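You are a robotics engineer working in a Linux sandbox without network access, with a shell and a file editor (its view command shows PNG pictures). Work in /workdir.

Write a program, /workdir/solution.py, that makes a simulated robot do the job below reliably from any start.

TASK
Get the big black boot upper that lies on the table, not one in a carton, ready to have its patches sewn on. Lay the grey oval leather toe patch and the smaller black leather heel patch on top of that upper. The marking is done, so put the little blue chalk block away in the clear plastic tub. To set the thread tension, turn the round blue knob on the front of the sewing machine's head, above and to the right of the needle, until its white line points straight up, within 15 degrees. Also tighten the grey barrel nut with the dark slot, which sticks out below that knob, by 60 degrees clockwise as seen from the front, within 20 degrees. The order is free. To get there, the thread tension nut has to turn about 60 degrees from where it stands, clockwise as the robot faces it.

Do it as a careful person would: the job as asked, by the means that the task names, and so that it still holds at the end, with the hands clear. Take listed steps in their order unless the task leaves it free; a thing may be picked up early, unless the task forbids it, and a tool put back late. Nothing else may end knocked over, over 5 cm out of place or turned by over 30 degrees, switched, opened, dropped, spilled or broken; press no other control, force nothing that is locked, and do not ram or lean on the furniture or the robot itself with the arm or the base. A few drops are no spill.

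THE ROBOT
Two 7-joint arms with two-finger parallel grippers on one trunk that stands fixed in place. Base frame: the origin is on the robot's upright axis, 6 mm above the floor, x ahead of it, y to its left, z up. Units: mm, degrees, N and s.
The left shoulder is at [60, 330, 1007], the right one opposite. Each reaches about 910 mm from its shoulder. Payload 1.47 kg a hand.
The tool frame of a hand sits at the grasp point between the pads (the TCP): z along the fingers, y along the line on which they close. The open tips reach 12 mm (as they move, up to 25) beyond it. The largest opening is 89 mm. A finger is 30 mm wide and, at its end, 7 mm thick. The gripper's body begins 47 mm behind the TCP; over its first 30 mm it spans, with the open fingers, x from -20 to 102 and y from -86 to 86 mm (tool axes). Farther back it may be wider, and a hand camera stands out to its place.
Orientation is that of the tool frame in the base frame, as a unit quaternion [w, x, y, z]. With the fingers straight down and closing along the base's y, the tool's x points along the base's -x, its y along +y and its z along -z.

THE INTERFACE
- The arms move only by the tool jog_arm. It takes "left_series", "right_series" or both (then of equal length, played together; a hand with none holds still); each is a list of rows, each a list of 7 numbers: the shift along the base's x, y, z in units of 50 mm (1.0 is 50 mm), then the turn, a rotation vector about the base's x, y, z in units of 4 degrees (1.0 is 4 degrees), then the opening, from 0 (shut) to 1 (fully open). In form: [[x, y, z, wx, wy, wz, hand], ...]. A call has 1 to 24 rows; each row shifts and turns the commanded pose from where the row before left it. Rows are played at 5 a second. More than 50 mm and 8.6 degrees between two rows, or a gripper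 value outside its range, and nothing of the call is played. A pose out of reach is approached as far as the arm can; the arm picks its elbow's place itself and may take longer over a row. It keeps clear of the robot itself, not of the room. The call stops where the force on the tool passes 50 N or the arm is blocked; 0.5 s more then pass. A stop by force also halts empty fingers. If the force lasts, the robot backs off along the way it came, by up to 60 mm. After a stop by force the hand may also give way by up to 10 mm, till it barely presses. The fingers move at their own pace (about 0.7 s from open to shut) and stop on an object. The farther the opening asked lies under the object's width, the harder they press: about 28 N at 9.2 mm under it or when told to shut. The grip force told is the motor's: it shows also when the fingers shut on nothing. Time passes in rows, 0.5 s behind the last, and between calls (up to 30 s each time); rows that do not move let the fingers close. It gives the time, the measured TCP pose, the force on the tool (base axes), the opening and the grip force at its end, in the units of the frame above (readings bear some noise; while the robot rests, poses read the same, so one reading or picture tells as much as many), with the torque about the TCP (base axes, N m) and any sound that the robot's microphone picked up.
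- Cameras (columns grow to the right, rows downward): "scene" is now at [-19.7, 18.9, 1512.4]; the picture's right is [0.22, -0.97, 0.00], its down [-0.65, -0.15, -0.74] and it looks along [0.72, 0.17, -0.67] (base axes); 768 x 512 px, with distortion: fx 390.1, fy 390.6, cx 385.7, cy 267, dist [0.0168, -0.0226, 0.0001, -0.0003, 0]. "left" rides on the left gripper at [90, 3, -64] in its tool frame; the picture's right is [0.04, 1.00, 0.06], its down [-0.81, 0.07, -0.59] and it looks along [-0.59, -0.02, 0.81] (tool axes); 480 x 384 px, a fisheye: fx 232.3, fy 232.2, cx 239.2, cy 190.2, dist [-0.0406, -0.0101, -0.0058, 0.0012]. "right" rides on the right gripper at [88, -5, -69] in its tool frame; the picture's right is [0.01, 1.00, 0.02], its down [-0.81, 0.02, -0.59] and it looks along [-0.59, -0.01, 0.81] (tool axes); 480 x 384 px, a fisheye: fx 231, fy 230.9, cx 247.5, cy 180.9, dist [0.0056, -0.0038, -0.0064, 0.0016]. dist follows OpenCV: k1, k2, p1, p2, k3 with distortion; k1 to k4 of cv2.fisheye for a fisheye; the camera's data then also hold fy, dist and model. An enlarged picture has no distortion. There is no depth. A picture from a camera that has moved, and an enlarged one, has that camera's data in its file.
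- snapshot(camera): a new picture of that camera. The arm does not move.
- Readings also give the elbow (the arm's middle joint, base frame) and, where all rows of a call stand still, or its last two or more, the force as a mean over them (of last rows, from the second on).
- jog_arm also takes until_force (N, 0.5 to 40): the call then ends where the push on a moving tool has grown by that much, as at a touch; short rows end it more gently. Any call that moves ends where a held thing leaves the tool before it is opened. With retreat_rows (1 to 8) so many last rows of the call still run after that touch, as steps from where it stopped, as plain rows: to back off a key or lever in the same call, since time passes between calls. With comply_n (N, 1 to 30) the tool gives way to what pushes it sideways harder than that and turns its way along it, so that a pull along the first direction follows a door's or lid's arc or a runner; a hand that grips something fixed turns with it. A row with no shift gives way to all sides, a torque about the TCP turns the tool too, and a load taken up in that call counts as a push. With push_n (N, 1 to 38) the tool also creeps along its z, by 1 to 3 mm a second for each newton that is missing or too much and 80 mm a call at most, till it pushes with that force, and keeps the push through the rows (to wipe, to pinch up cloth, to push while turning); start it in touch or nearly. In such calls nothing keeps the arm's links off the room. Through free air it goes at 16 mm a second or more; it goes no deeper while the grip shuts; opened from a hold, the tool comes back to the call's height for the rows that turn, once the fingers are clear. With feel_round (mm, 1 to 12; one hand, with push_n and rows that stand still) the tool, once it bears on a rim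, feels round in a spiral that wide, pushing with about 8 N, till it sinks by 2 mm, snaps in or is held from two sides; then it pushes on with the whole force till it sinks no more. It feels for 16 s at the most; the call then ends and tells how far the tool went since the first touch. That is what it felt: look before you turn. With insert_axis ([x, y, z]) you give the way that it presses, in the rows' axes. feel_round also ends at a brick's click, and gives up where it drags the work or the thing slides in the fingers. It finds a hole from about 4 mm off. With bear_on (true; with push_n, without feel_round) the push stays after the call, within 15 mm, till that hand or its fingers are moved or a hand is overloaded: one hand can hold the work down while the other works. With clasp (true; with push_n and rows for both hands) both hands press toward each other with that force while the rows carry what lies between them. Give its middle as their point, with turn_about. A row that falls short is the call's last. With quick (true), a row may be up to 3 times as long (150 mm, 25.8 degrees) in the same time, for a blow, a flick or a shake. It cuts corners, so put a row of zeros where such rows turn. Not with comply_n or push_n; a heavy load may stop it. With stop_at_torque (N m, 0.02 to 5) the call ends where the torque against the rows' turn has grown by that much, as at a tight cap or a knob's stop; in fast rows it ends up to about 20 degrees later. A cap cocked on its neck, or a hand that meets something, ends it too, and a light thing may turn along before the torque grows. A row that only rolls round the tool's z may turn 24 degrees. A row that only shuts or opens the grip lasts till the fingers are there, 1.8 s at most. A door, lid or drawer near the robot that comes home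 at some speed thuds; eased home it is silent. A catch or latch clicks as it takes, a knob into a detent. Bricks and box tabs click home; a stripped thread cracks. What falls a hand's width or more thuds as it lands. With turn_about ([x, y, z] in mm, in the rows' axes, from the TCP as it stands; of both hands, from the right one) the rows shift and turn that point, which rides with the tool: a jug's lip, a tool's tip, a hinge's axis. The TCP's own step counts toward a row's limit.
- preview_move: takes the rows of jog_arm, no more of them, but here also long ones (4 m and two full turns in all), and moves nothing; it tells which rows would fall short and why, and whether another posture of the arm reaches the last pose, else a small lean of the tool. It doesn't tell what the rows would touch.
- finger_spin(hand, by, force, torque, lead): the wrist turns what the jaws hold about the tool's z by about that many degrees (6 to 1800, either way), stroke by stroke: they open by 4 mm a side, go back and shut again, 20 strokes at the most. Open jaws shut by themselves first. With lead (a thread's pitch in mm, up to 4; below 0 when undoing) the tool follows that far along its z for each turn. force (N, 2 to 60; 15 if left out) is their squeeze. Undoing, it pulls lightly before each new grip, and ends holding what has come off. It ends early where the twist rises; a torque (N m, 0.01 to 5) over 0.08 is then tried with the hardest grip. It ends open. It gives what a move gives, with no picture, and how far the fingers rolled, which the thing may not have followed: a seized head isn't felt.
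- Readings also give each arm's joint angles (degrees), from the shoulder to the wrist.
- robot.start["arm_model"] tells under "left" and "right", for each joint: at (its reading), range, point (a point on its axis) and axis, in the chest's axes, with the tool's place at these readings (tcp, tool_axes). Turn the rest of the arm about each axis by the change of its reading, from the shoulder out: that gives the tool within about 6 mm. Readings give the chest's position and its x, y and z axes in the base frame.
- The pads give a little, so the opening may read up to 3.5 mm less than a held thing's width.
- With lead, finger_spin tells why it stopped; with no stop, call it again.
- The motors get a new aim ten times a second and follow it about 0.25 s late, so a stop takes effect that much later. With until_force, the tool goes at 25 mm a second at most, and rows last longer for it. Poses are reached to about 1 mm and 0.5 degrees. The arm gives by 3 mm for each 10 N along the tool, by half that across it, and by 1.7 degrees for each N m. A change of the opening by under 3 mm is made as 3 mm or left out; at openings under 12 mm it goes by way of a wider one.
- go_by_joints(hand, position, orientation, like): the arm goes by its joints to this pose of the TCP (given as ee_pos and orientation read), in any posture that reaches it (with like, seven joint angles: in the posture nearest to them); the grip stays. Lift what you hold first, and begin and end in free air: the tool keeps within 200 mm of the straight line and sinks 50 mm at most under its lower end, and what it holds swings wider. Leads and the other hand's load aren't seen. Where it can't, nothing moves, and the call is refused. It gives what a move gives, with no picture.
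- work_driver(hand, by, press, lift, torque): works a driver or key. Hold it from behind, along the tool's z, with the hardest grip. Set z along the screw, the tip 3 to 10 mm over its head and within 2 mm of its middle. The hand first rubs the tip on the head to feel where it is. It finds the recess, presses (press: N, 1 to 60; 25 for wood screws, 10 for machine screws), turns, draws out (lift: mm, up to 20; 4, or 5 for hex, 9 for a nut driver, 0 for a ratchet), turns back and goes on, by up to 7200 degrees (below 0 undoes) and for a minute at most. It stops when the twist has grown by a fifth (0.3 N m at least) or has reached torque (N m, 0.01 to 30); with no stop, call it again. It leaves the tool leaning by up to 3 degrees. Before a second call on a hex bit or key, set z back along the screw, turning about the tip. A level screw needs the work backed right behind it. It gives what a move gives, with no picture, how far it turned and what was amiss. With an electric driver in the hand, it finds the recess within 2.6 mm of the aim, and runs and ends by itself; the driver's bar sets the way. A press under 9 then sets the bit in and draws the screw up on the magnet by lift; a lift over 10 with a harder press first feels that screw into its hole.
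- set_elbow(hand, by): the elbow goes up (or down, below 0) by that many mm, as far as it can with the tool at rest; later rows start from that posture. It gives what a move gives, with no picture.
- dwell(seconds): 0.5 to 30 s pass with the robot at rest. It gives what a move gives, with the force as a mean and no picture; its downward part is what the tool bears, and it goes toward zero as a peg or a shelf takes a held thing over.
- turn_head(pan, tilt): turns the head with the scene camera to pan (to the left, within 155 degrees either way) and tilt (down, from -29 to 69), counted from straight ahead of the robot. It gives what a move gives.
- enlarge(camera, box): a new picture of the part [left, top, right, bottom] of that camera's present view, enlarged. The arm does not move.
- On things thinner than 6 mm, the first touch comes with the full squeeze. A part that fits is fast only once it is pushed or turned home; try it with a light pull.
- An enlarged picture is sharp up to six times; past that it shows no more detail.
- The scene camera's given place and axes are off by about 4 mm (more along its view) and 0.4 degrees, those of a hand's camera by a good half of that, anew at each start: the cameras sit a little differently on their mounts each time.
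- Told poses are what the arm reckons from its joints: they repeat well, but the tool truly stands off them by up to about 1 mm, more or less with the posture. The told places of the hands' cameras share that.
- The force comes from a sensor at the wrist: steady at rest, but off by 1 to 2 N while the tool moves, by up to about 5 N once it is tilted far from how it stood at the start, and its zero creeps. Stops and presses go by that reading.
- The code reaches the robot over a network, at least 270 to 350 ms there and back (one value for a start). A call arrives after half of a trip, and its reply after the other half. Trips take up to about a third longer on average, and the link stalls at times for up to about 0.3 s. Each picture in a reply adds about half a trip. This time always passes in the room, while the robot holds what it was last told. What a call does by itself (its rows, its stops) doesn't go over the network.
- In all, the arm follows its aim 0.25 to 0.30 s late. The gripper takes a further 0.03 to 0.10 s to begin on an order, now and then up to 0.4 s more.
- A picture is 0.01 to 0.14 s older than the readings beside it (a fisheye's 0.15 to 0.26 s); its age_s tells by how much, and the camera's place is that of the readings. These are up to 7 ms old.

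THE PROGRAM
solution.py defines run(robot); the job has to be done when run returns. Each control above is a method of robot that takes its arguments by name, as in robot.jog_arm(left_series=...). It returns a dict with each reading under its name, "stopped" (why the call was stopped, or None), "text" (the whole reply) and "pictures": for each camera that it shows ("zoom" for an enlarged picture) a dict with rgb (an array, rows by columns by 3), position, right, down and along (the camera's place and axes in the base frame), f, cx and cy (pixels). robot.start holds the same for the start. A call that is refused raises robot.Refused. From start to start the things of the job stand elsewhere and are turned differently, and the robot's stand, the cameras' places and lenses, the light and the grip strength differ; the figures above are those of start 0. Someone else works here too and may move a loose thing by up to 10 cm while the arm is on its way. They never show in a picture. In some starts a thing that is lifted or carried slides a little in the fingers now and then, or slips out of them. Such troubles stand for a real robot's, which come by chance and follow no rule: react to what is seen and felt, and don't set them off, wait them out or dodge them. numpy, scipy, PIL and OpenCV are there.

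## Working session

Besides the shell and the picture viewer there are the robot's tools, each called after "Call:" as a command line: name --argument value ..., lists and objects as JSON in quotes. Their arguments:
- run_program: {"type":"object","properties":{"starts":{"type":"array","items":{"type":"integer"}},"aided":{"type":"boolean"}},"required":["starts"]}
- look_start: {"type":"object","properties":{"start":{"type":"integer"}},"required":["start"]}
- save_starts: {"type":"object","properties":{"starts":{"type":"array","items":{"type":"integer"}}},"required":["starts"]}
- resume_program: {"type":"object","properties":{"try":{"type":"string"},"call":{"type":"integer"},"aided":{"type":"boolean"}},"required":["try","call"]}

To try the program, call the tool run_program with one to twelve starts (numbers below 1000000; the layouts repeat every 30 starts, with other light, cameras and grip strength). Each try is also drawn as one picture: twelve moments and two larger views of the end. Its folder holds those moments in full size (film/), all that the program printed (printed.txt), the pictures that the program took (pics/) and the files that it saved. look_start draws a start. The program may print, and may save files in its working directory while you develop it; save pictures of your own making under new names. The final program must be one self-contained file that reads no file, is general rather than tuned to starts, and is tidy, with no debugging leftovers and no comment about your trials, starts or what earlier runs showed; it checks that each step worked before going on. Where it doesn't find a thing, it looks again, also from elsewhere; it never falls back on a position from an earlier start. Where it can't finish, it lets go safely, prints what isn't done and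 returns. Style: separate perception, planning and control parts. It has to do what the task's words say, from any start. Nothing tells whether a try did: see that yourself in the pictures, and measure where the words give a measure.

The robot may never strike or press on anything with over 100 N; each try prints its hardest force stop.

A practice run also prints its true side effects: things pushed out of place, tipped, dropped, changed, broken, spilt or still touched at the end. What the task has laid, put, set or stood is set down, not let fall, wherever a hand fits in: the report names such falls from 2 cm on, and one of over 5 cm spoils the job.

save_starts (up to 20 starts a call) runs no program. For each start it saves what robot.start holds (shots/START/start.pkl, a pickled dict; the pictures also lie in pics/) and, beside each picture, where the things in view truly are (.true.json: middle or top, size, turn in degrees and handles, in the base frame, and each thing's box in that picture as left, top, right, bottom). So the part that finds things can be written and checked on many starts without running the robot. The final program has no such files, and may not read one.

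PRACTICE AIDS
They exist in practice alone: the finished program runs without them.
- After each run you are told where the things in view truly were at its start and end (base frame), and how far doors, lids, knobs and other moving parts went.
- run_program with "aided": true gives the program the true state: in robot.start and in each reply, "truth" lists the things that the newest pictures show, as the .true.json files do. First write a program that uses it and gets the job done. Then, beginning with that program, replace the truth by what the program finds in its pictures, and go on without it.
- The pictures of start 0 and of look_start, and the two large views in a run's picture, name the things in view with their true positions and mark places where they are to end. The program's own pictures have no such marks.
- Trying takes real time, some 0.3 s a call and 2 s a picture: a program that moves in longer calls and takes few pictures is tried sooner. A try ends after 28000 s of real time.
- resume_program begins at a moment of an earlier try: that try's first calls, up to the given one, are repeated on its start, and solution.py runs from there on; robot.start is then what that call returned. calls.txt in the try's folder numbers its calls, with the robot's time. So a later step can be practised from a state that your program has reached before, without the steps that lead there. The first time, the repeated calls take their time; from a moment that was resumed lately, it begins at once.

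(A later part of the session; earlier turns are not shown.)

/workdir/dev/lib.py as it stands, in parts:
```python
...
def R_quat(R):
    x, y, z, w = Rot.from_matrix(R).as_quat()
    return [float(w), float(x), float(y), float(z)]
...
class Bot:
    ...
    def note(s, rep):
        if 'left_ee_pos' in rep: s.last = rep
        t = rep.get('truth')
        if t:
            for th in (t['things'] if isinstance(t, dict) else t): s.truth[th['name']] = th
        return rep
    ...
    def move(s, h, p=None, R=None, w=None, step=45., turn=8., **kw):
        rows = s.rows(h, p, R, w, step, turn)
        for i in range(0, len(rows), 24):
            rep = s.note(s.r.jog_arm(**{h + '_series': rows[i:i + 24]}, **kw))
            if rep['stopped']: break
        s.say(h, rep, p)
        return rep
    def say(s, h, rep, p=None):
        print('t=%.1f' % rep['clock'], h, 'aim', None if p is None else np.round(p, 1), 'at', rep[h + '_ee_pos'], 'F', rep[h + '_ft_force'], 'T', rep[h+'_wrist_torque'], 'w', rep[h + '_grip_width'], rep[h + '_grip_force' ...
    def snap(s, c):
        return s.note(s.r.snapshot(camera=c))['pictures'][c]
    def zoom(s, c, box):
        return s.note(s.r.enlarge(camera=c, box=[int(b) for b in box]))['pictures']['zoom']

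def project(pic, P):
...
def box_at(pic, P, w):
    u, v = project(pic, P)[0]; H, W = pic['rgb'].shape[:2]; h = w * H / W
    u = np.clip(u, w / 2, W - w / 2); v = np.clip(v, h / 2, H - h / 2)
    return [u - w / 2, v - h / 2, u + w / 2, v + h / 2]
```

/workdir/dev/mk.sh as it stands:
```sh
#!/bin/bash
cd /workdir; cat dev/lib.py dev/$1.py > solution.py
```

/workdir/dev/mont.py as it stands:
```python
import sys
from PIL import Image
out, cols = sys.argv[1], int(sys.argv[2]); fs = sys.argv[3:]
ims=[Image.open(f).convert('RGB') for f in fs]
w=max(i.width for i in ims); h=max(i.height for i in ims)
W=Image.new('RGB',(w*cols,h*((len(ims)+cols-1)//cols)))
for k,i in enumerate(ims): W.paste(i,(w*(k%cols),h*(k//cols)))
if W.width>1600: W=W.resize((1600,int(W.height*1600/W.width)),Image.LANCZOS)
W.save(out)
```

Call:
run_program --starts '[0]' --aided true

```text
start 0: the program ran to its end; ended at 19 s after 12 calls; force stops 0; side effects: heel patch is still touched; picture: runs/004_start0/film.png
truly, at the start (base frame, mm): grey toe patch middle [575.0, -267.0, 755.0], its own corners [[546.0, -313.0, 755.0], [612.0, -307.0, 755.0], [593.0, -223.0, 755.0], [548.0, -227.0, 755.0]], 100% lying open; boot upper at the machine middle [693.0, 175.0, 772.0], its own corners [[461.0, 227.0, 700.0], [459.0, -24.0, 714.0], [945.0, 115.0, 759.0], [821.0, 320.0, 755.0]], 93% lying open; black heel patch middle [574.0, -117.0, 755.0], its own corners [[544.0, -161.0, 755.0], [604.0, -161.0, 755.0], [595.0, -74.0, 755.0], [552.0, -74.0, 755.0]], 100% lying open; blue chalk holder middle [563.0, 478.0, 769.0], turned 151.0 degrees; clear tub middle [820.0, 437.0, 794.0], turned -152.0 degrees; blue pre-tension knob middle [665.0, -39.0, 1122.0], turned to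 -70.0 degrees (shut -90.0, open 90.0); thread tension nut middle [666.0, 8.0, 1051.0], turned to 0.0 degrees (shut -90.0, open 90.0); counter reset key middle [672.0, -260.0, 1114.0], slid to -0.0 (shut 0.0, open 2.0)
truly, at the end (base frame, mm): grey toe patch middle [575.0, -267.0, 755.0], its own corners [[546.0, -313.0, 755.0], [612.0, -307.0, 755.0], [593.0, -223.0, 755.0], [548.0, -227.0, 755.0]], 100% lying open; boot upper at the machine middle [693.0, 175.0, 772.0], its own corners [[461.0, 227.0, 700.0], [459.0, -24.0, 714.0], [945.0, 115.0, 759.0], [821.0, 320.0, 755.0]], 93% lying open; black heel patch middle [573.0, -117.0, 827.0], its own corners [[543.0, -124.0, 811.0], [603.0, -121.0, 810.0], [593.0, -111.0, 809.0], [550.0, -111.0, 811.0]], 19% lying open; blue chalk holder middle [563.0, 478.0, 769.0], turned 151.0 degrees; clear tub middle [820.0, 437.0, 794.0], turned -152.0 degrees; blue pre-tension knob middle [665.0, -39.0, 1122.0], turned to -70.0 degrees (shut -90.0, open 90.0); thread tension nut middle [666.0, 8.0, 1051.0], turned to 0.0 degrees (shut -90.0, open 90.0); reverse lever middle [652.0, -265.0, 831.0], turned to -0.0 degrees (shut 0.0, open 14.0); hook cover middle [729.0, 31.0, 920.0], turned to -0.0 degrees (shut 0.0, open 120.0); large stitch key middle [691.0, 23.0, 1007.0], slid to -0.0 (shut 0.0, open 2.0); speed dial middle [687.0, -322.0, 930.0], turned to 0.0 degrees (shut -60.0, open 60.0); half-stitch key middle [691.0, 24.0, 1027.0], slid to -0.0 (shut 0.0, open 2.0); stitch length dial middle [686.0, -292.0, 1014.0], turned to 0.0 degrees (shut -60.0, open 60.0); roller foot middle [717.0, 83.0, 951.0], turned to -0.0 degrees (shut 0.0, open 360.0); presser bar middle [722.0, 78.0, 981.0], slid to -0.0 (shut 0.0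, open 12.0); counter reset key middle [672.0, -260.0, 1114.0], slid to -0.0 (shut 0.0, open 2.0)
truly, parts that move: blue pre-tension knob turns from -90 (shut) to 90 (open) degrees: -70 at the start, -70 to -70 on the way, -70 at the end; thread tension nut turns from -90 (shut) to 90 (open) degrees: 0 at the start, 0 to 0 on the way, 0 at the end; counter reset key slides from 0 (shut) to 2 (open) mm: -0 at the start, -0 to -0 on the way, -0 at the end; large stitch key slides from 0 (shut) to 2 (open) mm: -0 at the start, -0 to -0 on the way, -0 at the end; stitch length dial turns from -60 (shut) to 60 (open) degrees: 0 at the start, 0 to 0 on the way, 0 at the end; reverse lever turns from 0 (shut) to 14 (open) degrees: -0 at the start, -0 to -0 on the way, -0 at the end; back-tack key slides from 0 (shut) to 2 (open) mm: -0 at the start, -0 to -0 on the way, -0 at the end; speed dial turns from -60 (shut) to 60 (open) degrees: 0 at the start, 0 to 0 on the way, 0 at the end
]
left_grip_width: 88.9
left_grip_force: 0.1
left_joint angles: [72.7, -64.8, -24.5, 84.3, -47.7, 149.6, -162.0]
left_elbow: [8.2, 569.9, 1174.9]
right_ee_pos: [574.8, -116.5, 780.1]
right_orientation: [0.001, -0.002, 1.0, 0.001]
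right_ft_force: [0.0, 0.2, 0.3]
right_wrist_torque: [-0.02, 0.0, 0.0]
right_grip_width: 45.2
right_grip_force: 0.0
right_joint angles: [30.2, 31.2, -8.3, 107.5, 6.5, 41.7, -162.0]
right_elbow: [233.0, -237.8, 1230.9]
right joints allow a turn about the tool's z of: [360.0, -50.0]
chest position: [0.1, -0.1, 1007.1]
chest axes: [[1.0, 0.0, 0.0], [0.0, 1.0, 0.0], [0.0, 0.0, 1.0]]
head pan, tilt: [12.9, 42.1]
stopped in row 12 (right hand): the force on the tool changed by as much as was asked; the commanded pose now lies on the row's line, as far along as the tool got
clock: 14.9
left_ee_pos: [220.1, 560.1, 1249.7]
left_orientation: [-0.001, 0.003, 1.0, 0.0]
left_ft_force: [-0.5, -0.5, -0.3]
left_mean force: [-0.48, -0.43, -0.23]
left_wrist_torque: [0.07, -0.08, 0.0]
left_grip_width: 88.9
left_grip_force: 0.0
left_joint angles: [72.7, -64.8, -24.5, 84.3, -47.7, 149.6, -162.0]
left_elbow: [8.2, 569.9, 1174.9]
right_ee_pos: [575.9, -115.9, 783.1]
right_orientation: [0.002, -0.001, 1.0, 0.0]
right_ft_force: [0.1, -0.1, 5.3]
right_mean force: [-0.11, -0.21, 5.55]
right_wrist_torque: [-0.04, -0.07, 0.0]
right_grip_width: 9.8
right_grip_force: 27.7
right_joint angles: [30.1, 31.0, -8.2, 107.1, 6.2, 42.1, -161.6]
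right_elbow: [233.0, -237.8, 1230.9]
right joints allow a turn about the tool's z of: [360.0, -50.0]
chest position: [0.0, -0.1, 1007.1]
chest axes: [[1.0, 0.0, 0.0001], [0.0, 1.0, 0.0], [-0.0001, 0.0, 1.0]]
head pan, tilt: [12.9, 42.1]
{'name': 'black heel patch', 'centre': [575.0, -116.0, 760.0], 'corners': [[605.0, -142.0, 755.0], [596.0, -89.0, 755.0], [552.0, -90.0, 755.0], [545.0, -142.0, 755.0]], 'top_z': 774.0, 'own_corners': [[545.0, -142.0, 755.0], [605.0, -142.0, 755.0], [596.0, -89.0, 755.0], [552.0, -90.0, 755.0]], 'lies_open': 0.73}
t=17.5 right aim [ 575.9 -115.9  863.1] at [574.3, -116.2, 859.3] F [0.0, 0.0, -0.3] T [-0.01, 0.0, 0.0] w 9.8 27.8 q [29.7, 23.4, -8.1, 104.7, 4.0, 52.3, -160.2] stop None
{'name': 'black heel patch', 'centre': [573.0, -117.0, 827.0], 'corners': [[604.0, -123.0, 841.0], [601.0, -111.0, 840.0], [545.0, -110.0, 843.0], [542.0, -124.0, 826.0]], 'top_z': 850.0, 'own_corners': [[543.0, -124.0, 811.0], [603.0, -121.0, 810.0], [594.0, -111.0, 809.0], [550.0, -111.0, 811.0]], 'lies_open': 0.19}
```

```bash
cd /workdir && grep '^t=' runs/004_start0/printed.txt; ls runs/004_start0/pics; python3 dev/mont.py pics/m1.png 3 $(ls runs/004_start0/pics/*.png | grep -v 000_)
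```

```text
t=2.5 left aim [ 220  560 1250] at [220.2, 559.9, 1249.3] F [-0.2, -1.1, -0.1] T [0.15, -0.03, 0.0] w 88.9 0.1 q [72.7, -64.9, -24.5, 84.3, -47.5, 149.5, -162.0] stop None
t=4.9 right aim [ 450. -117. 1000.] at [449.8, -117.6, 999.8] F [-0.1, 0.6, 0.1] T [-0.09, -0.02, 0.01] w 45.2 0.1 q [35.9, -6.1, -7.0, 118.2, -0.7, 67.9, -151.0] stop None
t=7.0 right aim [ 574. -117.  800.] at [574.6, -116.5, 800.1] F [0.4, 0.4, 0.6] T [-0.05, 0.03, 0.0] w 45.2 0.1 q [28.7, 28.9, -6.8, 107.1, 4.8, 44.2, -160.9] stop None
t=10.8 right aim [ 574. -117.  755.] at [574.8, -116.5, 780.1] F [0.0, 0.2, 0.3] T [-0.02, 0.0, 0.0] w 45.2 0.0 q [30.2, 31.2, -8.3, 107.5, 6.5, 41.7, -162.0] stop stopped in row 12 (right hand): the force on the tool changed by as much as was asked; the commanded pose now lies on the row's line, as far along as the tool got
t=17.5 right aim [ 575.9 -115.9  863.1] at [574.3, -116.2, 859.3] F [0.0, 0.0, -0.3] T [-0.01, 0.0, 0.0] w 9.8 27.8 q [29.7, 23.4, -8.1, 104.7, 4.0, 52.3, -160.2] stop None
000_left.json
000_left.png
000_right.json
000_right.png
000_scene.json
000_scene.png
005_right.json
005_right.png
007_right.json
007_right.png
010_right.json
010_right.png
012_right.json
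012_right.png
013_scene.json
013_scene.png
014_zoom.json
014_zoom.png
```

View /workdir/pics/m1.png

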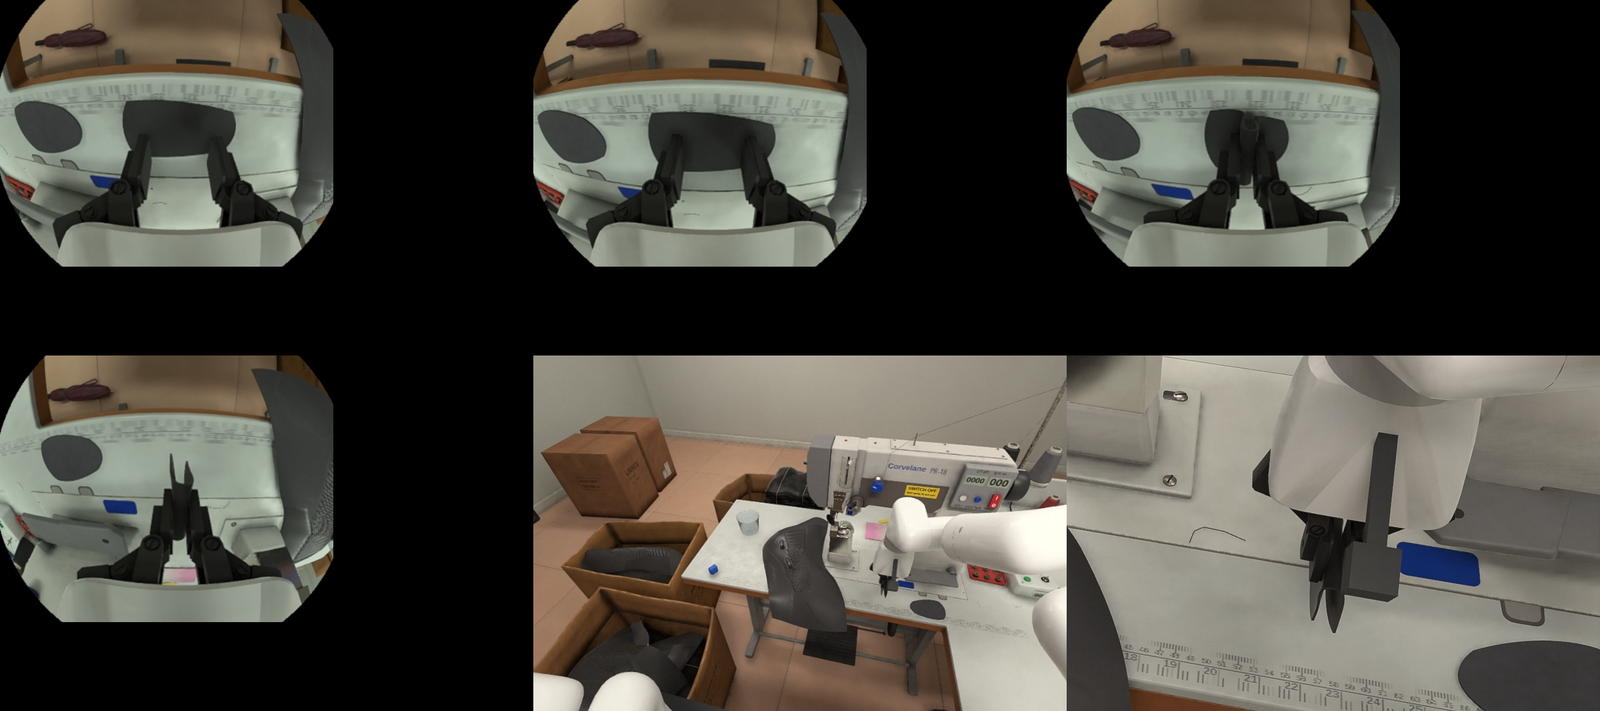

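```bash
cd /workdir && cat runs/004_start0/calls.txt; cat > dev/e3.py <<'E'
def run(robot):
    b = Bot(robot); b.open['right'] = 0
    def tr(tag):
        pic = b.snap('right')
        for n in ('black heel patch', 'boot upper at the machine'):
            t = b.truth[n]; print('   ', tag, t['centre'], t['own_corners'], t['top_z'], t['lies_open'])
    b.move('right', [574, -117, 900])
    b.move('right', [574, 150, 900])
    b.move('right', [610, 150, 880])
    tr('above')
    for z in (860, 845, 830):
        b.move('right', [610, 150, z], step=4, until_force=3)
        tr(z)
    b.move('right', w=30); b.move('right', w=60); b.move('right', w=80)
    tr('open')
    b.move('right', [600, 150, 900], step=15)
    tr('up')
    b.move('right', [500, -150, 900])
    pic = b.snap('scene')
    b.zoom('scene', box_at(pic, [620, 150, 780], 200))
E
dev/mk.sh e3
```

```text
1 2.5 s jog_arm
2 4.9 s jog_arm
3 7.0 s jog_arm
4 7.4 s snapshot
5 10.8 s jog_arm
6 11.1 s snapshot
7 14.9 s jog_arm
8 15.3 s snapshot
9 17.5 s jog_arm
10 17.8 s snapshot
11 18.2 s snapshot
12 18.7 s enlarge
```

Call:
resume_program --try "004_start0" --call 9 --aided true

```text
start 0: the program ran to its end; ended at 41 s after 19 calls; force stops 0; side effects: none; picture: runs/005_start0/film.png
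truly, at the start (base frame, mm): grey toe patch middle [575.0, -267.0, 755.0], its own corners [[546.0, -313.0, 755.0], [612.0, -307.0, 755.0], [593.0, -223.0, 755.0], [548.0, -227.0, 755.0]], 100% lying open; boot upper at the machine middle [693.0, 175.0, 772.0], its own corners [[461.0, 227.0, 700.0], [459.0, -24.0, 714.0], [945.0, 115.0, 759.0], [821.0, 320.0, 755.0]], 93% lying open; black heel patch middle [574.0, -117.0, 755.0], its own corners [[544.0, -161.0, 755.0], [604.0, -161.0, 755.0], [595.0, -74.0, 755.0], [552.0, -74.0, 755.0]], 100% lying open; blue chalk holder middle [563.0, 478.0, 769.0], turned 151.0 degrees; clear tub middle [820.0, 437.0, 794.0], turned -152.0 degrees; blue pre-tension knob middle [665.0, -39.0, 1122.0], turned to -70.0 degrees (shut -90.0, open 90.0); thread tension nut middle [666.0, 8.0, 1051.0], turned to 0.0 degrees (shut -90.0, open 90.0); counter reset key middle [672.0, -260.0, 1114.0], slid to -0.0 (shut 0.0, open 2.0)
truly, at the end (base frame, mm): grey toe patch middle [575.0, -267.0, 755.0], its own corners [[546.0, -313.0, 755.0], [612.0, -307.0, 755.0], [593.0, -223.0, 755.0], [548.0, -227.0, 755.0]], 100% lying open; boot upper at the machine middle [693.0, 175.0, 772.0], its own corners [[461.0, 227.0, 700.0], [460.0, -24.0, 713.0], [945.0, 115.0, 759.0], [821.0, 320.0, 755.0]], 93% lying open; black heel patch middle [596.0, 147.0, 790.0], its own corners [[568.0, 104.0, 781.0], [627.0, 105.0, 789.0], [615.0, 190.0, 803.0], [573.0, 190.0, 791.0]], 100% lying open; blue chalk holder middle [563.0, 478.0, 769.0], turned 151.0 degrees; clear tub middle [820.0, 437.0, 794.0], turned -152.0 degrees; blue pre-tension knob middle [665.0, -39.0, 1122.0], turned to -70.0 degrees (shut -90.0, open 90.0); thread tension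 nut middle [666.0, 8.0, 1051.0], turned to 0.0 degrees (shut -90.0, open 90.0); reverse lever middle [652.0, -265.0, 831.0], turned to -0.0 degrees (shut 0.0, open 14.0); speed dial middle [687.0, -322.0, 930.0], turned to 0.0 degrees (shut -60.0, open 60.0); stitch length dial middle [686.0, -292.0, 1014.0], turned to 0.0 degrees (shut -60.0, open 60.0); large stitch key middle [691.0, 23.0, 1007.0], slid to -0.0 (shut 0.0, open 2.0); half-stitch key middle [691.0, 24.0, 1027.0], slid to -0.0 (shut 0.0, open 2.0); hook cover middle [729.0, 31.0, 920.0], turned to -0.0 degrees (shut 0.0, open 120.0); counter reset key middle [672.0, -260.0, 1114.0], slid to -0.0 (shut 0.0, open 2.0); back-tack key middle [672.0, -296.0, 1114.0], slid to -0.0 (shut 0.0, open 2.0); roller foot middle [717.0, 83.0, 951.0], turned to -0.0 degrees (shut 0.0, open 360.0)
truly, parts that move: blue pre-tension knob turns from -90 (shut) to 90 (open) degrees: -70 at the start, -70 to -70 on the way, -70 at the end; thread tension nut turns from -90 (shut) to 90 (open) degrees: 0 at the start, 0 to 0 on the way, 0 at the end; counter reset key slides from 0 (shut) to 2 (open) mm: -0 at the start, -0 to -0 on the way, -0 at the end; large stitch key slides from 0 (shut) to 2 (open) mm: -0 at the start, -0 to -0 on the way, -0 at the end; stitch length dial turns from -60 (shut) to 60 (open) degrees: 0 at the start, 0 to 0 on the way, 0 at the end; reverse lever turns from 0 (shut) to 14 (open) degrees: -0 at the start, -0 to -0 on the way, -0 at the end; back-tack key slides from 0 (shut) to 2 (open) mm: -0 at the start, -0 to -0 on the way, -0 at the end; speed dial turns from -60 (shut) to 60 (open) degrees: 0 at the start, 0 to 0 on the way, 0 at the end
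1.6, 23.8, 1.4, 87.8, -138.2] stop None
    860 [588.0, 148.0, 855.0] [[559.0, 141.0, 838.0], [618.0, 144.0, 837.0], [609.0, 154.0, 836.0], [565.0, 154.0, 838.0]] 877.0 0.19
    860 [693.0, 175.0, 772.0] [[461.0, 227.0, 700.0], [459.0, -24.0, 714.0], [945.0, 115.0, 759.0], [821.0, 320.0, 755.0]] 811.0 0.93
t=27.4 right aim [610 150 845] at [592.6, 148.4, 875.5] F [0.0, 0.2, -0.6] T [-0.03, 0.01, 0.0] w 9.8 27.9 q [42.3, 68.2, -1.4, 25.6, 1.2, 85.9, -138.4] stop None
    845 [592.0, 148.0, 844.0] [[562.0, 140.0, 827.0], [622.0, 143.0, 826.0], [613.0, 154.0, 825.0], [569.0, 153.0, 827.0]] 866.0 0.18
    845 [693.0, 175.0, 772.0] [[461.0, 227.0, 700.0], [459.0, -24.0, 714.0], [945.0, 115.0, 759.0], [821.0, 320.0, 755.0]] 811.0 0.93
t=30.6 right aim [610 150 830] at [601.1, 147.9, 847.5] F [-0.1, 0.3, -0.4] T [-0.05, -0.02, 0.0] w 9.8 27.8 q [41.5, 71.1, -0.1, 24.8, 0.0, 83.3, -138.6] stop None
    830 [600.0, 148.0, 816.0] [[571.0, 140.0, 798.0], [630.0, 143.0, 798.0], [621.0, 153.0, 797.0], [578.0, 153.0, 799.0]] 838.0 0.21
    830 [693.0, 175.0, 772.0] [[461.0, 227.0, 700.0], [460.0, -24.0, 713.0], [945.0, 115.0, 759.0], [821.0, 320.0, 755.0]] 811.0 0.93
t=32.3 right aim None at [601.0, 148.0, 847.3] F [-0.1, 0.3, -0.3] T [-0.04, -0.01, 0.0] w 29.6 0.0 q [41.5, 71.2, -0.2, 24.8, 0.1, 83.3, -138.6] stop None
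t=33.5 right aim None at [601.0, 148.0, 847.2] F [0.0, 0.4, -0.3] T [-0.06, 0.0, 0.0] w 59.7 0.1 q [41.5, 71.2, -0.2, 24.8, 0.1, 83.3, -138.6] stop None
t=34.8 right aim None at [601.0, 147.9, 847.3] F [0.0, 0.3, -0.3] T [-0.04, -0.01, 0.0] w 79.6 0.1 q [41.5, 71.2, -0.2, 24.8, 0.1, 83.3, -138.6] stop None
    open [596.0, 147.0, 790.0] [[568.0, 104.0, 781.0], [627.0, 105.0, 789.0], [615.0, 190.0, 803.0], [573.0, 190.0, 791.0]] 803.0 1.0
    open [693.0, 175.0, 772.0] [[461.0, 227.0, 700.0], [460.0, -24.0, 713.0], [945.0, 115.0, 759.0], [821.0, 320.0, 755.0]] 811.0 0.93
t=36.5 right aim [600 150 900] at [600.1, 147.8, 859.9] F [0.2, 0.3, 0.0] T [-0.04, 0.03, 0.0] w 79.6 0.0 q [41.5, 72.4, -0.1, 20.6, 0.0, 86.1, -138.6] stop None
    up [596.0, 147.0, 790.0] [[568.0, 104.0, 781.0], [627.0, 105.0, 789.0], [615.0, 190.0, 803.0], [573.0, 190.0, 791.0]] 803.0 1.0
    up [693.0, 175.0, 772.0] [[461.0, 227.0, 700.0], [460.0, -24.0, 713.0], [945.0, 115.0, 759.0], [821.0, 320.0, 755.0]] 811.0 0.93
t=39.8 right aim [ 500 -150  900] at [499.7, -150.0, 900.1] F [0.1, 0.3, 0.0] T [-0.04, 0.02, -0.01] w 79.6 0.1 q [25.1, 4.7, -3.0, 123.2, 0.8, 51.0, -158.5] stop None
```

```bash
cd /workdir && python3 dev/mont.py pics/m1.png 2 $(ls runs/005_start0/pics/*.png | grep -v 000_ | tail -5 | grep -v scene)
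```

```text
(no output)
```

View /workdir/pics/m1.png

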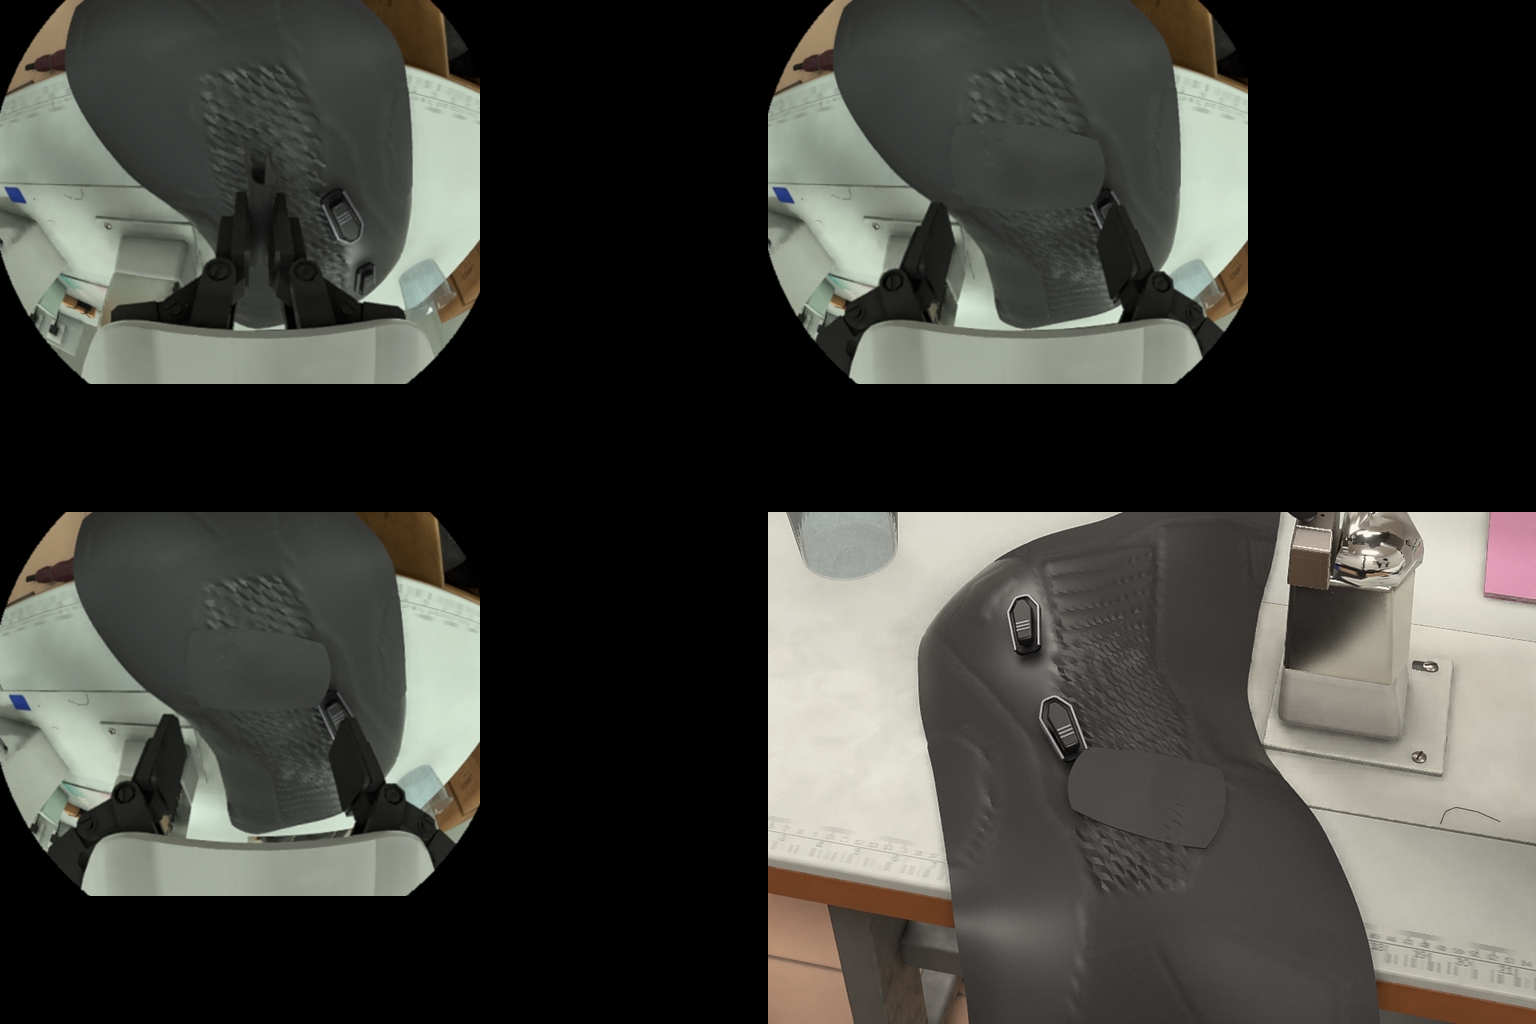

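```bash
cd /workdir && cat >> dev/lib.py <<'E'

def skew(a):
    return np.array([[0, -a[2], a[1]], [a[2], 0, -a[0]], [-a[1], a[0], 0]])

class Kin:
    def __init__(s, start, hand):
        m = start['arm_model'][hand]
        C, o = np.array(start['chest axes']).T, np.array(start['chest position'])
        s.at = np.array(m['at']); s.lo, s.hi = np.array(m['range']).T
        s.pt = np.array(m['point']) @ C.T + o
        ax = np.array(m['axis']) @ C.T; s.ax = ax / np.linalg.norm(ax, axis=1)[:, None]
        s.K = np.array([skew(a) for a in s.ax]); s.K2 = s.K @ s.K
        s.tcp = C @ m['tcp'] + o; s.R = Rot.from_matrix(C @ np.array(m['tool_axes']).T).as_matrix()
    def fk(s, q):
        d = np.radians(q - s.at)
        Rs = np.eye(3) + np.sin(d)[:, None, None] * s.K + (1 - np.cos(d))[:, None, None] * s.K2
        R, t = np.eye(3), np.zeros(3); P = np.zeros((7, 3)); A = np.zeros((7, 3))
        for i in range(7):
            P[i] = R @ s.pt[i] + t; A[i] = R @ s.ax[i]
            R = R @ Rs[i]; t = P[i] - R @ s.pt[i]
        return R @ s.tcp + t, R @ s.R, P, A
    def ik(s, p, R, q, n=60):
        q = np.array(q, float)
        for _ in range(n):
            p1, R1, P, A = s.fk(q)
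            e = np.r_[(p - p1) / 300, Rot.from_matrix(R @ R1.T).as_rotvec(), -0.3 * np.radians(q[2])]
            if np.abs(e).max() < 1e-3: 
                q[[0, 4, 6]] = (q[[0, 4, 6]] + 180) % 360 - 180
                return q
            J = np.vstack([np.cross(A, p1 - P).T / 300, A.T, [0, 0, .3, 0, 0, 0, 0]])
            dq = np.degrees(J.T @ np.linalg.solve(J @ J.T + 1e-3 * np.eye(7), e))
            q += dq * min(1, 25 / np.abs(dq).max())
            q[3] = np.clip(q[3], 5, 178)
        return None
E
cat > dev/k1.py <<'E'
import sys; sys.path.insert(0,'dev')
from lib import *
import pickle
np.set_printoptions(precision=1,suppress=True,linewidth=200)
d=pickle.load(open('shots/0/start.pkl','rb'))
for h in ('left','right'):
    k=Kin(d,h)
    for q in ([0,0,0,90,0,90,0],[30,0,0,90,0,90,0],[0,0,0,90,0,90,30],[0,0,0,90,30,90,0],[0,0,0,0,0,90,0],[0,0,0,90,0,0,0],[0,0,0,90,0,170,0]):
        p,R,P,A=k.fk(np.array(q,float)); print(h,q,p,R.T.tolist().__repr__()[:0],R[:,0],R[:,2],'elbow',P[3],'wrist',P[4], np.linalg.norm(P[4]-P[0]))
    for q4 in (0,10,20,30,40,60,120,150,170,180):
        p,R,P,A=k.fk(np.array([0,0,0,q4,0,90,0.])); print(q4,round(np.linalg.norm(P[4]-P[0]),1),end='; ')
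    print()
k=Kin(d,'right'); print(k.fk(np.array([41.5, 72.4, -0.1, 20.6, 0.0, 86.1, -138.6]))[:3])
E
python3 dev/k1.py
```

```text
left [0, 0, 0, 90, 0, 90, 0] [ 530.9  330.1 1130.8]  [ 1.  0. -0.] [-0.  0. -1.] elbow [ 112.5  329.9 1300.1] wrist [ 455.   330.  1377.6] 541.5705663269588
left [30, 0, 0, 90, 0, 90, 0] [ 467.9   94.6 1130.8]  [ 0.9 -0.5 -0. ] [-0.  0. -1.] elbow [ 105.5  303.7 1300.1] wrist [ 402.1  132.5 1377.6] 541.5705663269588
left [0, 0, 0, 90, 0, 90, 30] [ 530.9  330.1 1130.8]  [ 0.9  0.5 -0. ] [-0.  0. -1.] elbow [ 112.5  329.9 1300.1] wrist [ 455.   330.  1377.6] 541.5705663269588
left [0, 0, 0, 90, 30, 90, 0] [ 531.   206.6 1163.8]  [ 1.  0. -0.] [ 0.  -0.5 -0.9] elbow [ 112.5  329.9 1300.1] wrist [ 455.   330.  1377.6] 541.5705663269588
left [0, 0, 0, 0, 0, 90, 0] [ 281.8  330.  1718.5]  [0. 0. 1.] [ 1.  0. -0.] elbow [ 112.5  329.9 1300.1] wrist [  35.   329.9 1642.6] 635.999506322295
left [0, 0, 0, 90, 0, 0, 0] [ 701.8  330.1 1453.6]  [0. 0. 1.] [ 1.  0. -0.] elbow [ 112.5  329.9 1300.1] wrist [ 455.   330.  1377.6] 541.5705663269588
left [0, 0, 0, 90, 0, 170, 0] [ 225.1  330.  1260. ]  [ 0.2  0.  -1. ] [-1.  -0.  -0.2] elbow [ 112.5  329.9 1300.1] wrist [ 455.   330.  1377.6] 541.5705663269588
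0 636.0; 10 644.7; 20 648.6; 30 647.6; 40 641.7; 60 615.4; 120 431.4; 150 293.0; 170 190.8; 180 139.1; 
right [0, 0, 0, 90, 0, 90, 0] [ 531.3 -329.8 1130.8]  [ 1.  0. -0.] [-0. -0. -1.] elbow [ 112.7 -330.1 1300.1] wrist [ 455.2 -329.9 1377.6] 541.6015331117698
right [30, 0, 0, 90, 0, 90, 0] [ 468.   -94.3 1130.8]  [ 0.9  0.5 -0. ] [-0. -0. -1.] elbow [ 105.7 -303.8 1300.1] wrist [ 402.2 -132.5 1377.6] 541.6015331117698
right [0, 0, 0, 90, 0, 90, 30] [ 531.3 -329.8 1130.8]  [ 0.9 -0.5 -0. ] [-0. -0. -1.] elbow [ 112.7 -330.1 1300.1] wrist [ 455.2 -329.9 1377.6] 541.6015331117698
right [0, 0, 0, 90, 30, 90, 0] [ 531.2 -206.4 1163.9]  [ 1.  0. -0.] [-0.   0.5 -0.9] elbow [ 112.7 -330.1 1300.1] wrist [ 455.2 -329.9 1377.6] 541.6015331117698
right [0, 0, 0, 0, 0, 90, 0] [ 282.1 -329.9 1718.7]  [0. 0. 1.] [ 1.  0. -0.] elbow [ 112.7 -330.1 1300.1] wrist [  35.2 -330.1 1642.6] 635.9899367564296
right [0, 0, 0, 90, 0, 0, 0] [ 702.  -329.8 1453.7]  [0. 0. 1.] [ 1.  0. -0.] elbow [ 112.7 -330.1 1300.1] wrist [ 455.2 -329.9 1377.6] 541.6015331117698
right [0, 0, 0, 90, 0, 170, 0] [ 225.3 -329.9 1259.9]  [ 0.2  0.  -1. ] [-1.  -0.  -0.2] elbow [ 112.7 -330.1 1300.1] wrist [ 455.2 -329.9 1377.6] 541.6015331117698
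0 636.0; 10 644.7; 20 648.6; 30 647.6; 40 641.7; 60 615.4; 120 431.4; 150 293.0; 170 190.8; 180 139.1; 
(array([600.6, 147.4, 859.5]), array([[-1., -0.,  0.],
       [-0.,  1.,  0.],
       [-0.,  0., -1.]]), array([[  60.2, -330.1, 1007.1],
       [  60.2, -330.1, 1007.1],
       [ 269.3, -145. , 1095.7],
       [ 281.3, -134.5, 1045.6],
       [ 540.5,   94.8, 1105.1],
       [ 540.5,   94.8, 1105.1],
       [ 598.7,  146.1, 1009.3]]))
```

```bash
cd /workdir && cat >> dev/lib.py <<'E'

def frame(z, x):
    z = np.asarray(z, float); z = z / np.linalg.norm(z)
    x = np.asarray(x, float); x = x - z * (x @ z); x /= np.linalg.norm(x)
    return np.stack([x, np.cross(z, x), z], 1)

def goto(b, h, p, R, seeds=None):
    k = Kin(b.r.start, h); p = np.asarray(p, float)
    d = p - 247 * R[:, 2] - k.pt[0]; az = np.degrees(np.arctan2(d[1], d[0])) * k.ax[0, 2]
    best = None
    for q5, q6 in seeds or ((0, 60), (0, -30)):
        for q7 in (0, 120, -120):
            q = k.ik(p, R, [az, 0, 0, 110, q5, q6, q7])
            if q is not None and (q > k.lo).all() and (q < k.hi).all():
                c = abs(q[4]) + .3 * abs(q[6])
                if best is None or c < best[0]: best = c, q
    print('ik', None if best is None else np.round(best[1], 1))
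    kw = {} if best is None else {'like': [float(a) for a in best[1]]}
    rep = b.note(b.r.go_by_joints(hand=h, position=[float(a) for a in p], orientation=R_quat(R), **kw))
    b.say(h, rep, p)
    return rep

def goq(b, h, q):
    p, R = Kin(b.r.start, h).fk(np.array(q, float))[:2]
    rep = b.note(b.r.go_by_joints(hand=h, position=[float(a) for a in p], orientation=R_quat(R), like=[float(a) for a in q]))
    b.say(h, rep, p)
    return rep
def extra(rep):
    return [l for l in rep['text'].split('\n') if not l.startswith(('left_', 'right_', 'chest', 'head', 'clock'))]
E
cat > dev/e4.py <<'E'
def run(robot):
    b = Bot(robot)
    for h, q in (('left', [-20, -20, 0, 110, 0, 90, -90]), ('left', [-90, -20, 0, 110, 0, 90, -90])):
        try: print(extra(goq(b, h, q)))
        except robot.Refused as e: print('refused', e)
    for pan in (150, 75, -75, -150):
        b.note(robot.turn_head(pan=pan, tilt=25)); b.snap('scene')
    b.note(robot.turn_head(pan=0, tilt=0))
    p = np.array([480, 40, 1500.])
    print(extra(goto(b, 'right', p, frame(Y, X))))
    pic = b.snap('scene')
    for w in (89, 45, 30, 18, 0):
        b.move('right', w=w)
        b.zoom('scene', box_at(pic, p - 70 * Y, 250)); print('POSE', b.last['right_ee_pos'], b.last['right_orientation'])
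    b.move('right', p, frame(Y, Z))
    b.zoom('scene', box_at(pic, p - 70 * Y + 30 * Z, 250)); print('POSE', b.last['right_ee_pos'], b.last['right_orientation'])
E
dev/mk.sh e4
```

```text
(no output)
```

Call:
run_program --starts '[0]' --aided true

```text
start 0: the program ran to its end; ended at 38 s after 25 calls; force stops 0; side effects: none; picture: runs/006_start0/film.png
truly, at the start (base frame, mm): grey toe patch middle [575.0, -267.0, 755.0], its own corners [[546.0, -313.0, 755.0], [612.0, -307.0, 755.0], [593.0, -223.0, 755.0], [548.0, -227.0, 755.0]], 100% lying open; boot upper at the machine middle [693.0, 175.0, 772.0], its own corners [[461.0, 227.0, 700.0], [459.0, -24.0, 714.0], [945.0, 115.0, 759.0], [821.0, 320.0, 755.0]], 93% lying open; black heel patch middle [574.0, -117.0, 755.0], its own corners [[544.0, -161.0, 755.0], [604.0, -161.0, 755.0], [595.0, -74.0, 755.0], [552.0, -74.0, 755.0]], 100% lying open; blue chalk holder middle [563.0, 478.0, 769.0], turned 151.0 degrees; clear tub middle [820.0, 437.0, 794.0], turned -152.0 degrees; blue pre-tension knob middle [665.0, -39.0, 1122.0], turned to -70.0 degrees (shut -90.0, open 90.0); thread tension nut middle [666.0, 8.0, 1051.0], turned to 0.0 degrees (shut -90.0, open 90.0); counter reset key middle [672.0, -260.0, 1114.0], slid to -0.0 (shut 0.0, open 2.0)
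truly, at the end (base frame, mm): grey toe patch middle [575.0, -267.0, 755.0], its own corners [[546.0, -313.0, 755.0], [612.0, -307.0, 755.0], [593.0, -223.0, 755.0], [548.0, -227.0, 755.0]], 100% lying open; boot upper at the machine middle [693.0, 175.0, 772.0], its own corners [[461.0, 227.0, 700.0], [459.0, -24.0, 714.0], [945.0, 115.0, 759.0], [821.0, 320.0, 755.0]], 93% lying open; black heel patch middle [574.0, -117.0, 755.0], its own corners [[544.0, -161.0, 755.0], [604.0, -161.0, 755.0], [595.0, -74.0, 755.0], [552.0, -74.0, 755.0]], 100% lying open; blue chalk holder middle [563.0, 478.0, 769.0], turned 151.0 degrees; clear tub middle [820.0, 437.0, 794.0], turned -152.0 degrees; blue pre-tension knob middle [665.0, -39.0, 1122.0], turned to -70.0 degrees (shut -90.0, open 90.0); thread tension nut middle [666.0, 8.0, 1051.0], turned to 0.0 degrees (shut -90.0, open 90.0)
truly, parts that move: blue pre-tension knob turns from -90 (shut) to 90 (open) degrees: -70 at the start, -70 to -70 on the way, -70 at the end; thread tension nut turns from -90 (shut) to 90 (open) degrees: 0 at the start, 0 to 0 on the way, 0 at the end; counter reset key slides from 0 (shut) to 2 (open) mm: -0 at the start, -0 to -0 on the way, -0 at the end
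t=2.4 left aim [ 405.4  455.8 1131. ] at [405.0, 456.4, 1130.9] F [-0.6, -0.4, -0.3] T [0.06, -0.09, 0.0] w 88.9 0.1 q [-20.7, -20.0, 0.4, 110.0, 0.1, 90.1, -90.2] stop None
[]
t=5.5 left aim [  59.9  697.5 1131. ] at [60.7, 697.9, 1131.2] F [-0.5, -0.7, -0.1] T [0.1, -0.07, 0.0] w 88.9 0.0 q [-86.0, -19.9, -3.0, 109.8, -1.1, 90.1, -88.9] stop None
[]
ik [19.5  2.6  0.  69.7 83.9 71.4 18.7]
t=24.8 right aim [ 480.   40. 1500.] at [480.2, 39.5, 1499.6] F [0.3, 0.3, -0.1] T [0.02, -0.01, 0.05] w 88.9 0.0 q [25.9, 3.0, -7.1, 69.3, 84.5, 72.1, 18.8] stop None
[]
t=26.3 right aim None at [480.1, 39.8, 1499.4] F [0.5, 0.6, -0.2] T [0.02, -0.01, 0.05] w 88.9 0.0 q [26.0, 2.9, -7.1, 69.4, 84.5, 72.1, 18.7] stop None
POSE [480.1, 39.8, 1499.4] [0.708, -0.706, 0.0, 0.002]
t=28.3 right aim None at [480.1, 39.8, 1499.4] F [0.4, 0.6, -0.1] T [0.02, -0.01, 0.04] w 45.2 0.0 q [26.0, 2.9, -7.1, 69.4, 84.5, 72.1, 18.7] stop None
POSE [480.1, 39.8, 1499.4] [0.708, -0.706, 0.0, 0.002]
t=29.9 right aim None at [480.1, 39.8, 1499.4] F [0.4, 0.6, -0.1] T [0.02, -0.01, 0.05] w 30.4 0.0 q [26.0, 2.9, -7.1, 69.4, 84.5, 72.1, 18.7] stop None
POSE [480.1, 39.8, 1499.4] [0.708, -0.706, 0.0, 0.002]
t=31.6 right aim None at [480.1, 39.8, 1499.4] F [0.5, 0.6, -0.1] T [0.02, 0.0, 0.06] w 18.3 0.1 q [26.0, 2.9, -7.1, 69.4, 84.5, 72.1, 18.7] stop None
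POSE [480.1, 39.8, 1499.4] [0.708, -0.706, 0.0, 0.002]
t=33.3 right aim None at [480.1, 39.8, 1499.4] F [0.4, 0.7, -0.1] T [0.02, -0.01, 0.05] w 0.0 20.7 q [26.0, 2.9, -7.1, 69.4, 84.5, 72.1, 18.7] stop None
POSE [480.1, 39.8, 1499.4] [0.708, -0.706, 0.0, 0.002]
t=36.9 right aim [ 480.   40. 1500.] at [480.0, 39.7, 1500.0] F [0.3, 0.6, 0.4] T [-0.06, -0.01, 0.02] w 0.0 20.8 q [24.6, 2.7, -5.5, 69.7, 84.4, 71.5, -71.6] stop None
POSE [480.0, 39.7, 1500.0] [-0.5, 0.499, 0.5, 0.502]
```

```bash
cd /workdir && cat > dev/io_.py <<'E'
import json, numpy as np, glob
from PIL import Image
def load(path):
    d = json.load(open(path.replace('.png', '.json')))
    d = {k: (np.array(v) if isinstance(v, list) else v) for k, v in d.items()}
    d['rgb'] = np.array(Image.open(path).convert('RGB')); return d
def save(a, name): Image.fromarray(np.clip(a,0,255).astype(np.uint8)).save('/workdir/pics/' + name)
def mont(ims, cols, name, maxw=1600):
    ims=[np.dstack([i]*3) if i.ndim==2 else i for i in ims]
    h = max(i.shape[0] for i in ims); w = max(i.shape[1] for i in ims)
    W = np.zeros((h * ((len(ims) + cols - 1) // cols), w * cols, 3), np.uint8)
    for k, i in enumerate(ims): W[h * (k // cols):h * (k // cols) + i.shape[0], w * (k % cols):w * (k % cols) + i.shape[1]] = np.clip(i,0,255)
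    im = Image.fromarray(W)
    if im.width > maxw: im = im.resize((maxw, int(im.height * maxw / im.width)), Image.LANCZOS)
    im.save('/workdir/pics/' + name)
E
cat > dev/g1.py <<'E'
import sys; sys.path.insert(0,'dev')
from lib import *; from io_ import *
fs=sorted(glob.glob('runs/006_start0/pics/*zoom.png'))
p=np.array([480.1,39.8,1499.4]); out=[]
s=2.6
for f in fs:
    pic=load(f)
    zz,yy=np.meshgrid(40-np.arange(int(300*s))/s, 120-np.arange(int(215*s))/s)
    P=p+zz[...,None]*Y+yy[...,None]*Z
    uv=project(pic,P.reshape(-1,3)).reshape(*zz.shape,2).astype(np.float32)
    im=cv2.remap(pic['rgb'],uv[...,0],uv[...,1],cv2.INTER_LINEAR)
    im=(255*(im/255.)**0.7).astype(np.uint8); ov=im.copy()
    for z in range(40,-261,-20):
        u=int((40-z)*s); cv2.line(ov,(u,0),(u,999),(255,0,0),1); cv2.putText(im,str(z),(u,12),0,.35,(0,0,255))
    for y in range(120,-100,-20):
        v=int((120-y)*s); cv2.line(ov,(0,v),(999,v),(255,0,0),1); cv2.putText(im,str(y),(0,v),0,.35,(0,0,255))
    out.append(cv2.addWeighted(im,.75,ov,.25,0))
mont(out,2,'m1.png')
mont([load(f)['rgb'] for f in sorted(glob.glob('runs/006_start0/pics/*scene.png'))[1:5]],4,'m2.png')
E
python3 dev/g1.py
```

```text
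(no output)
```

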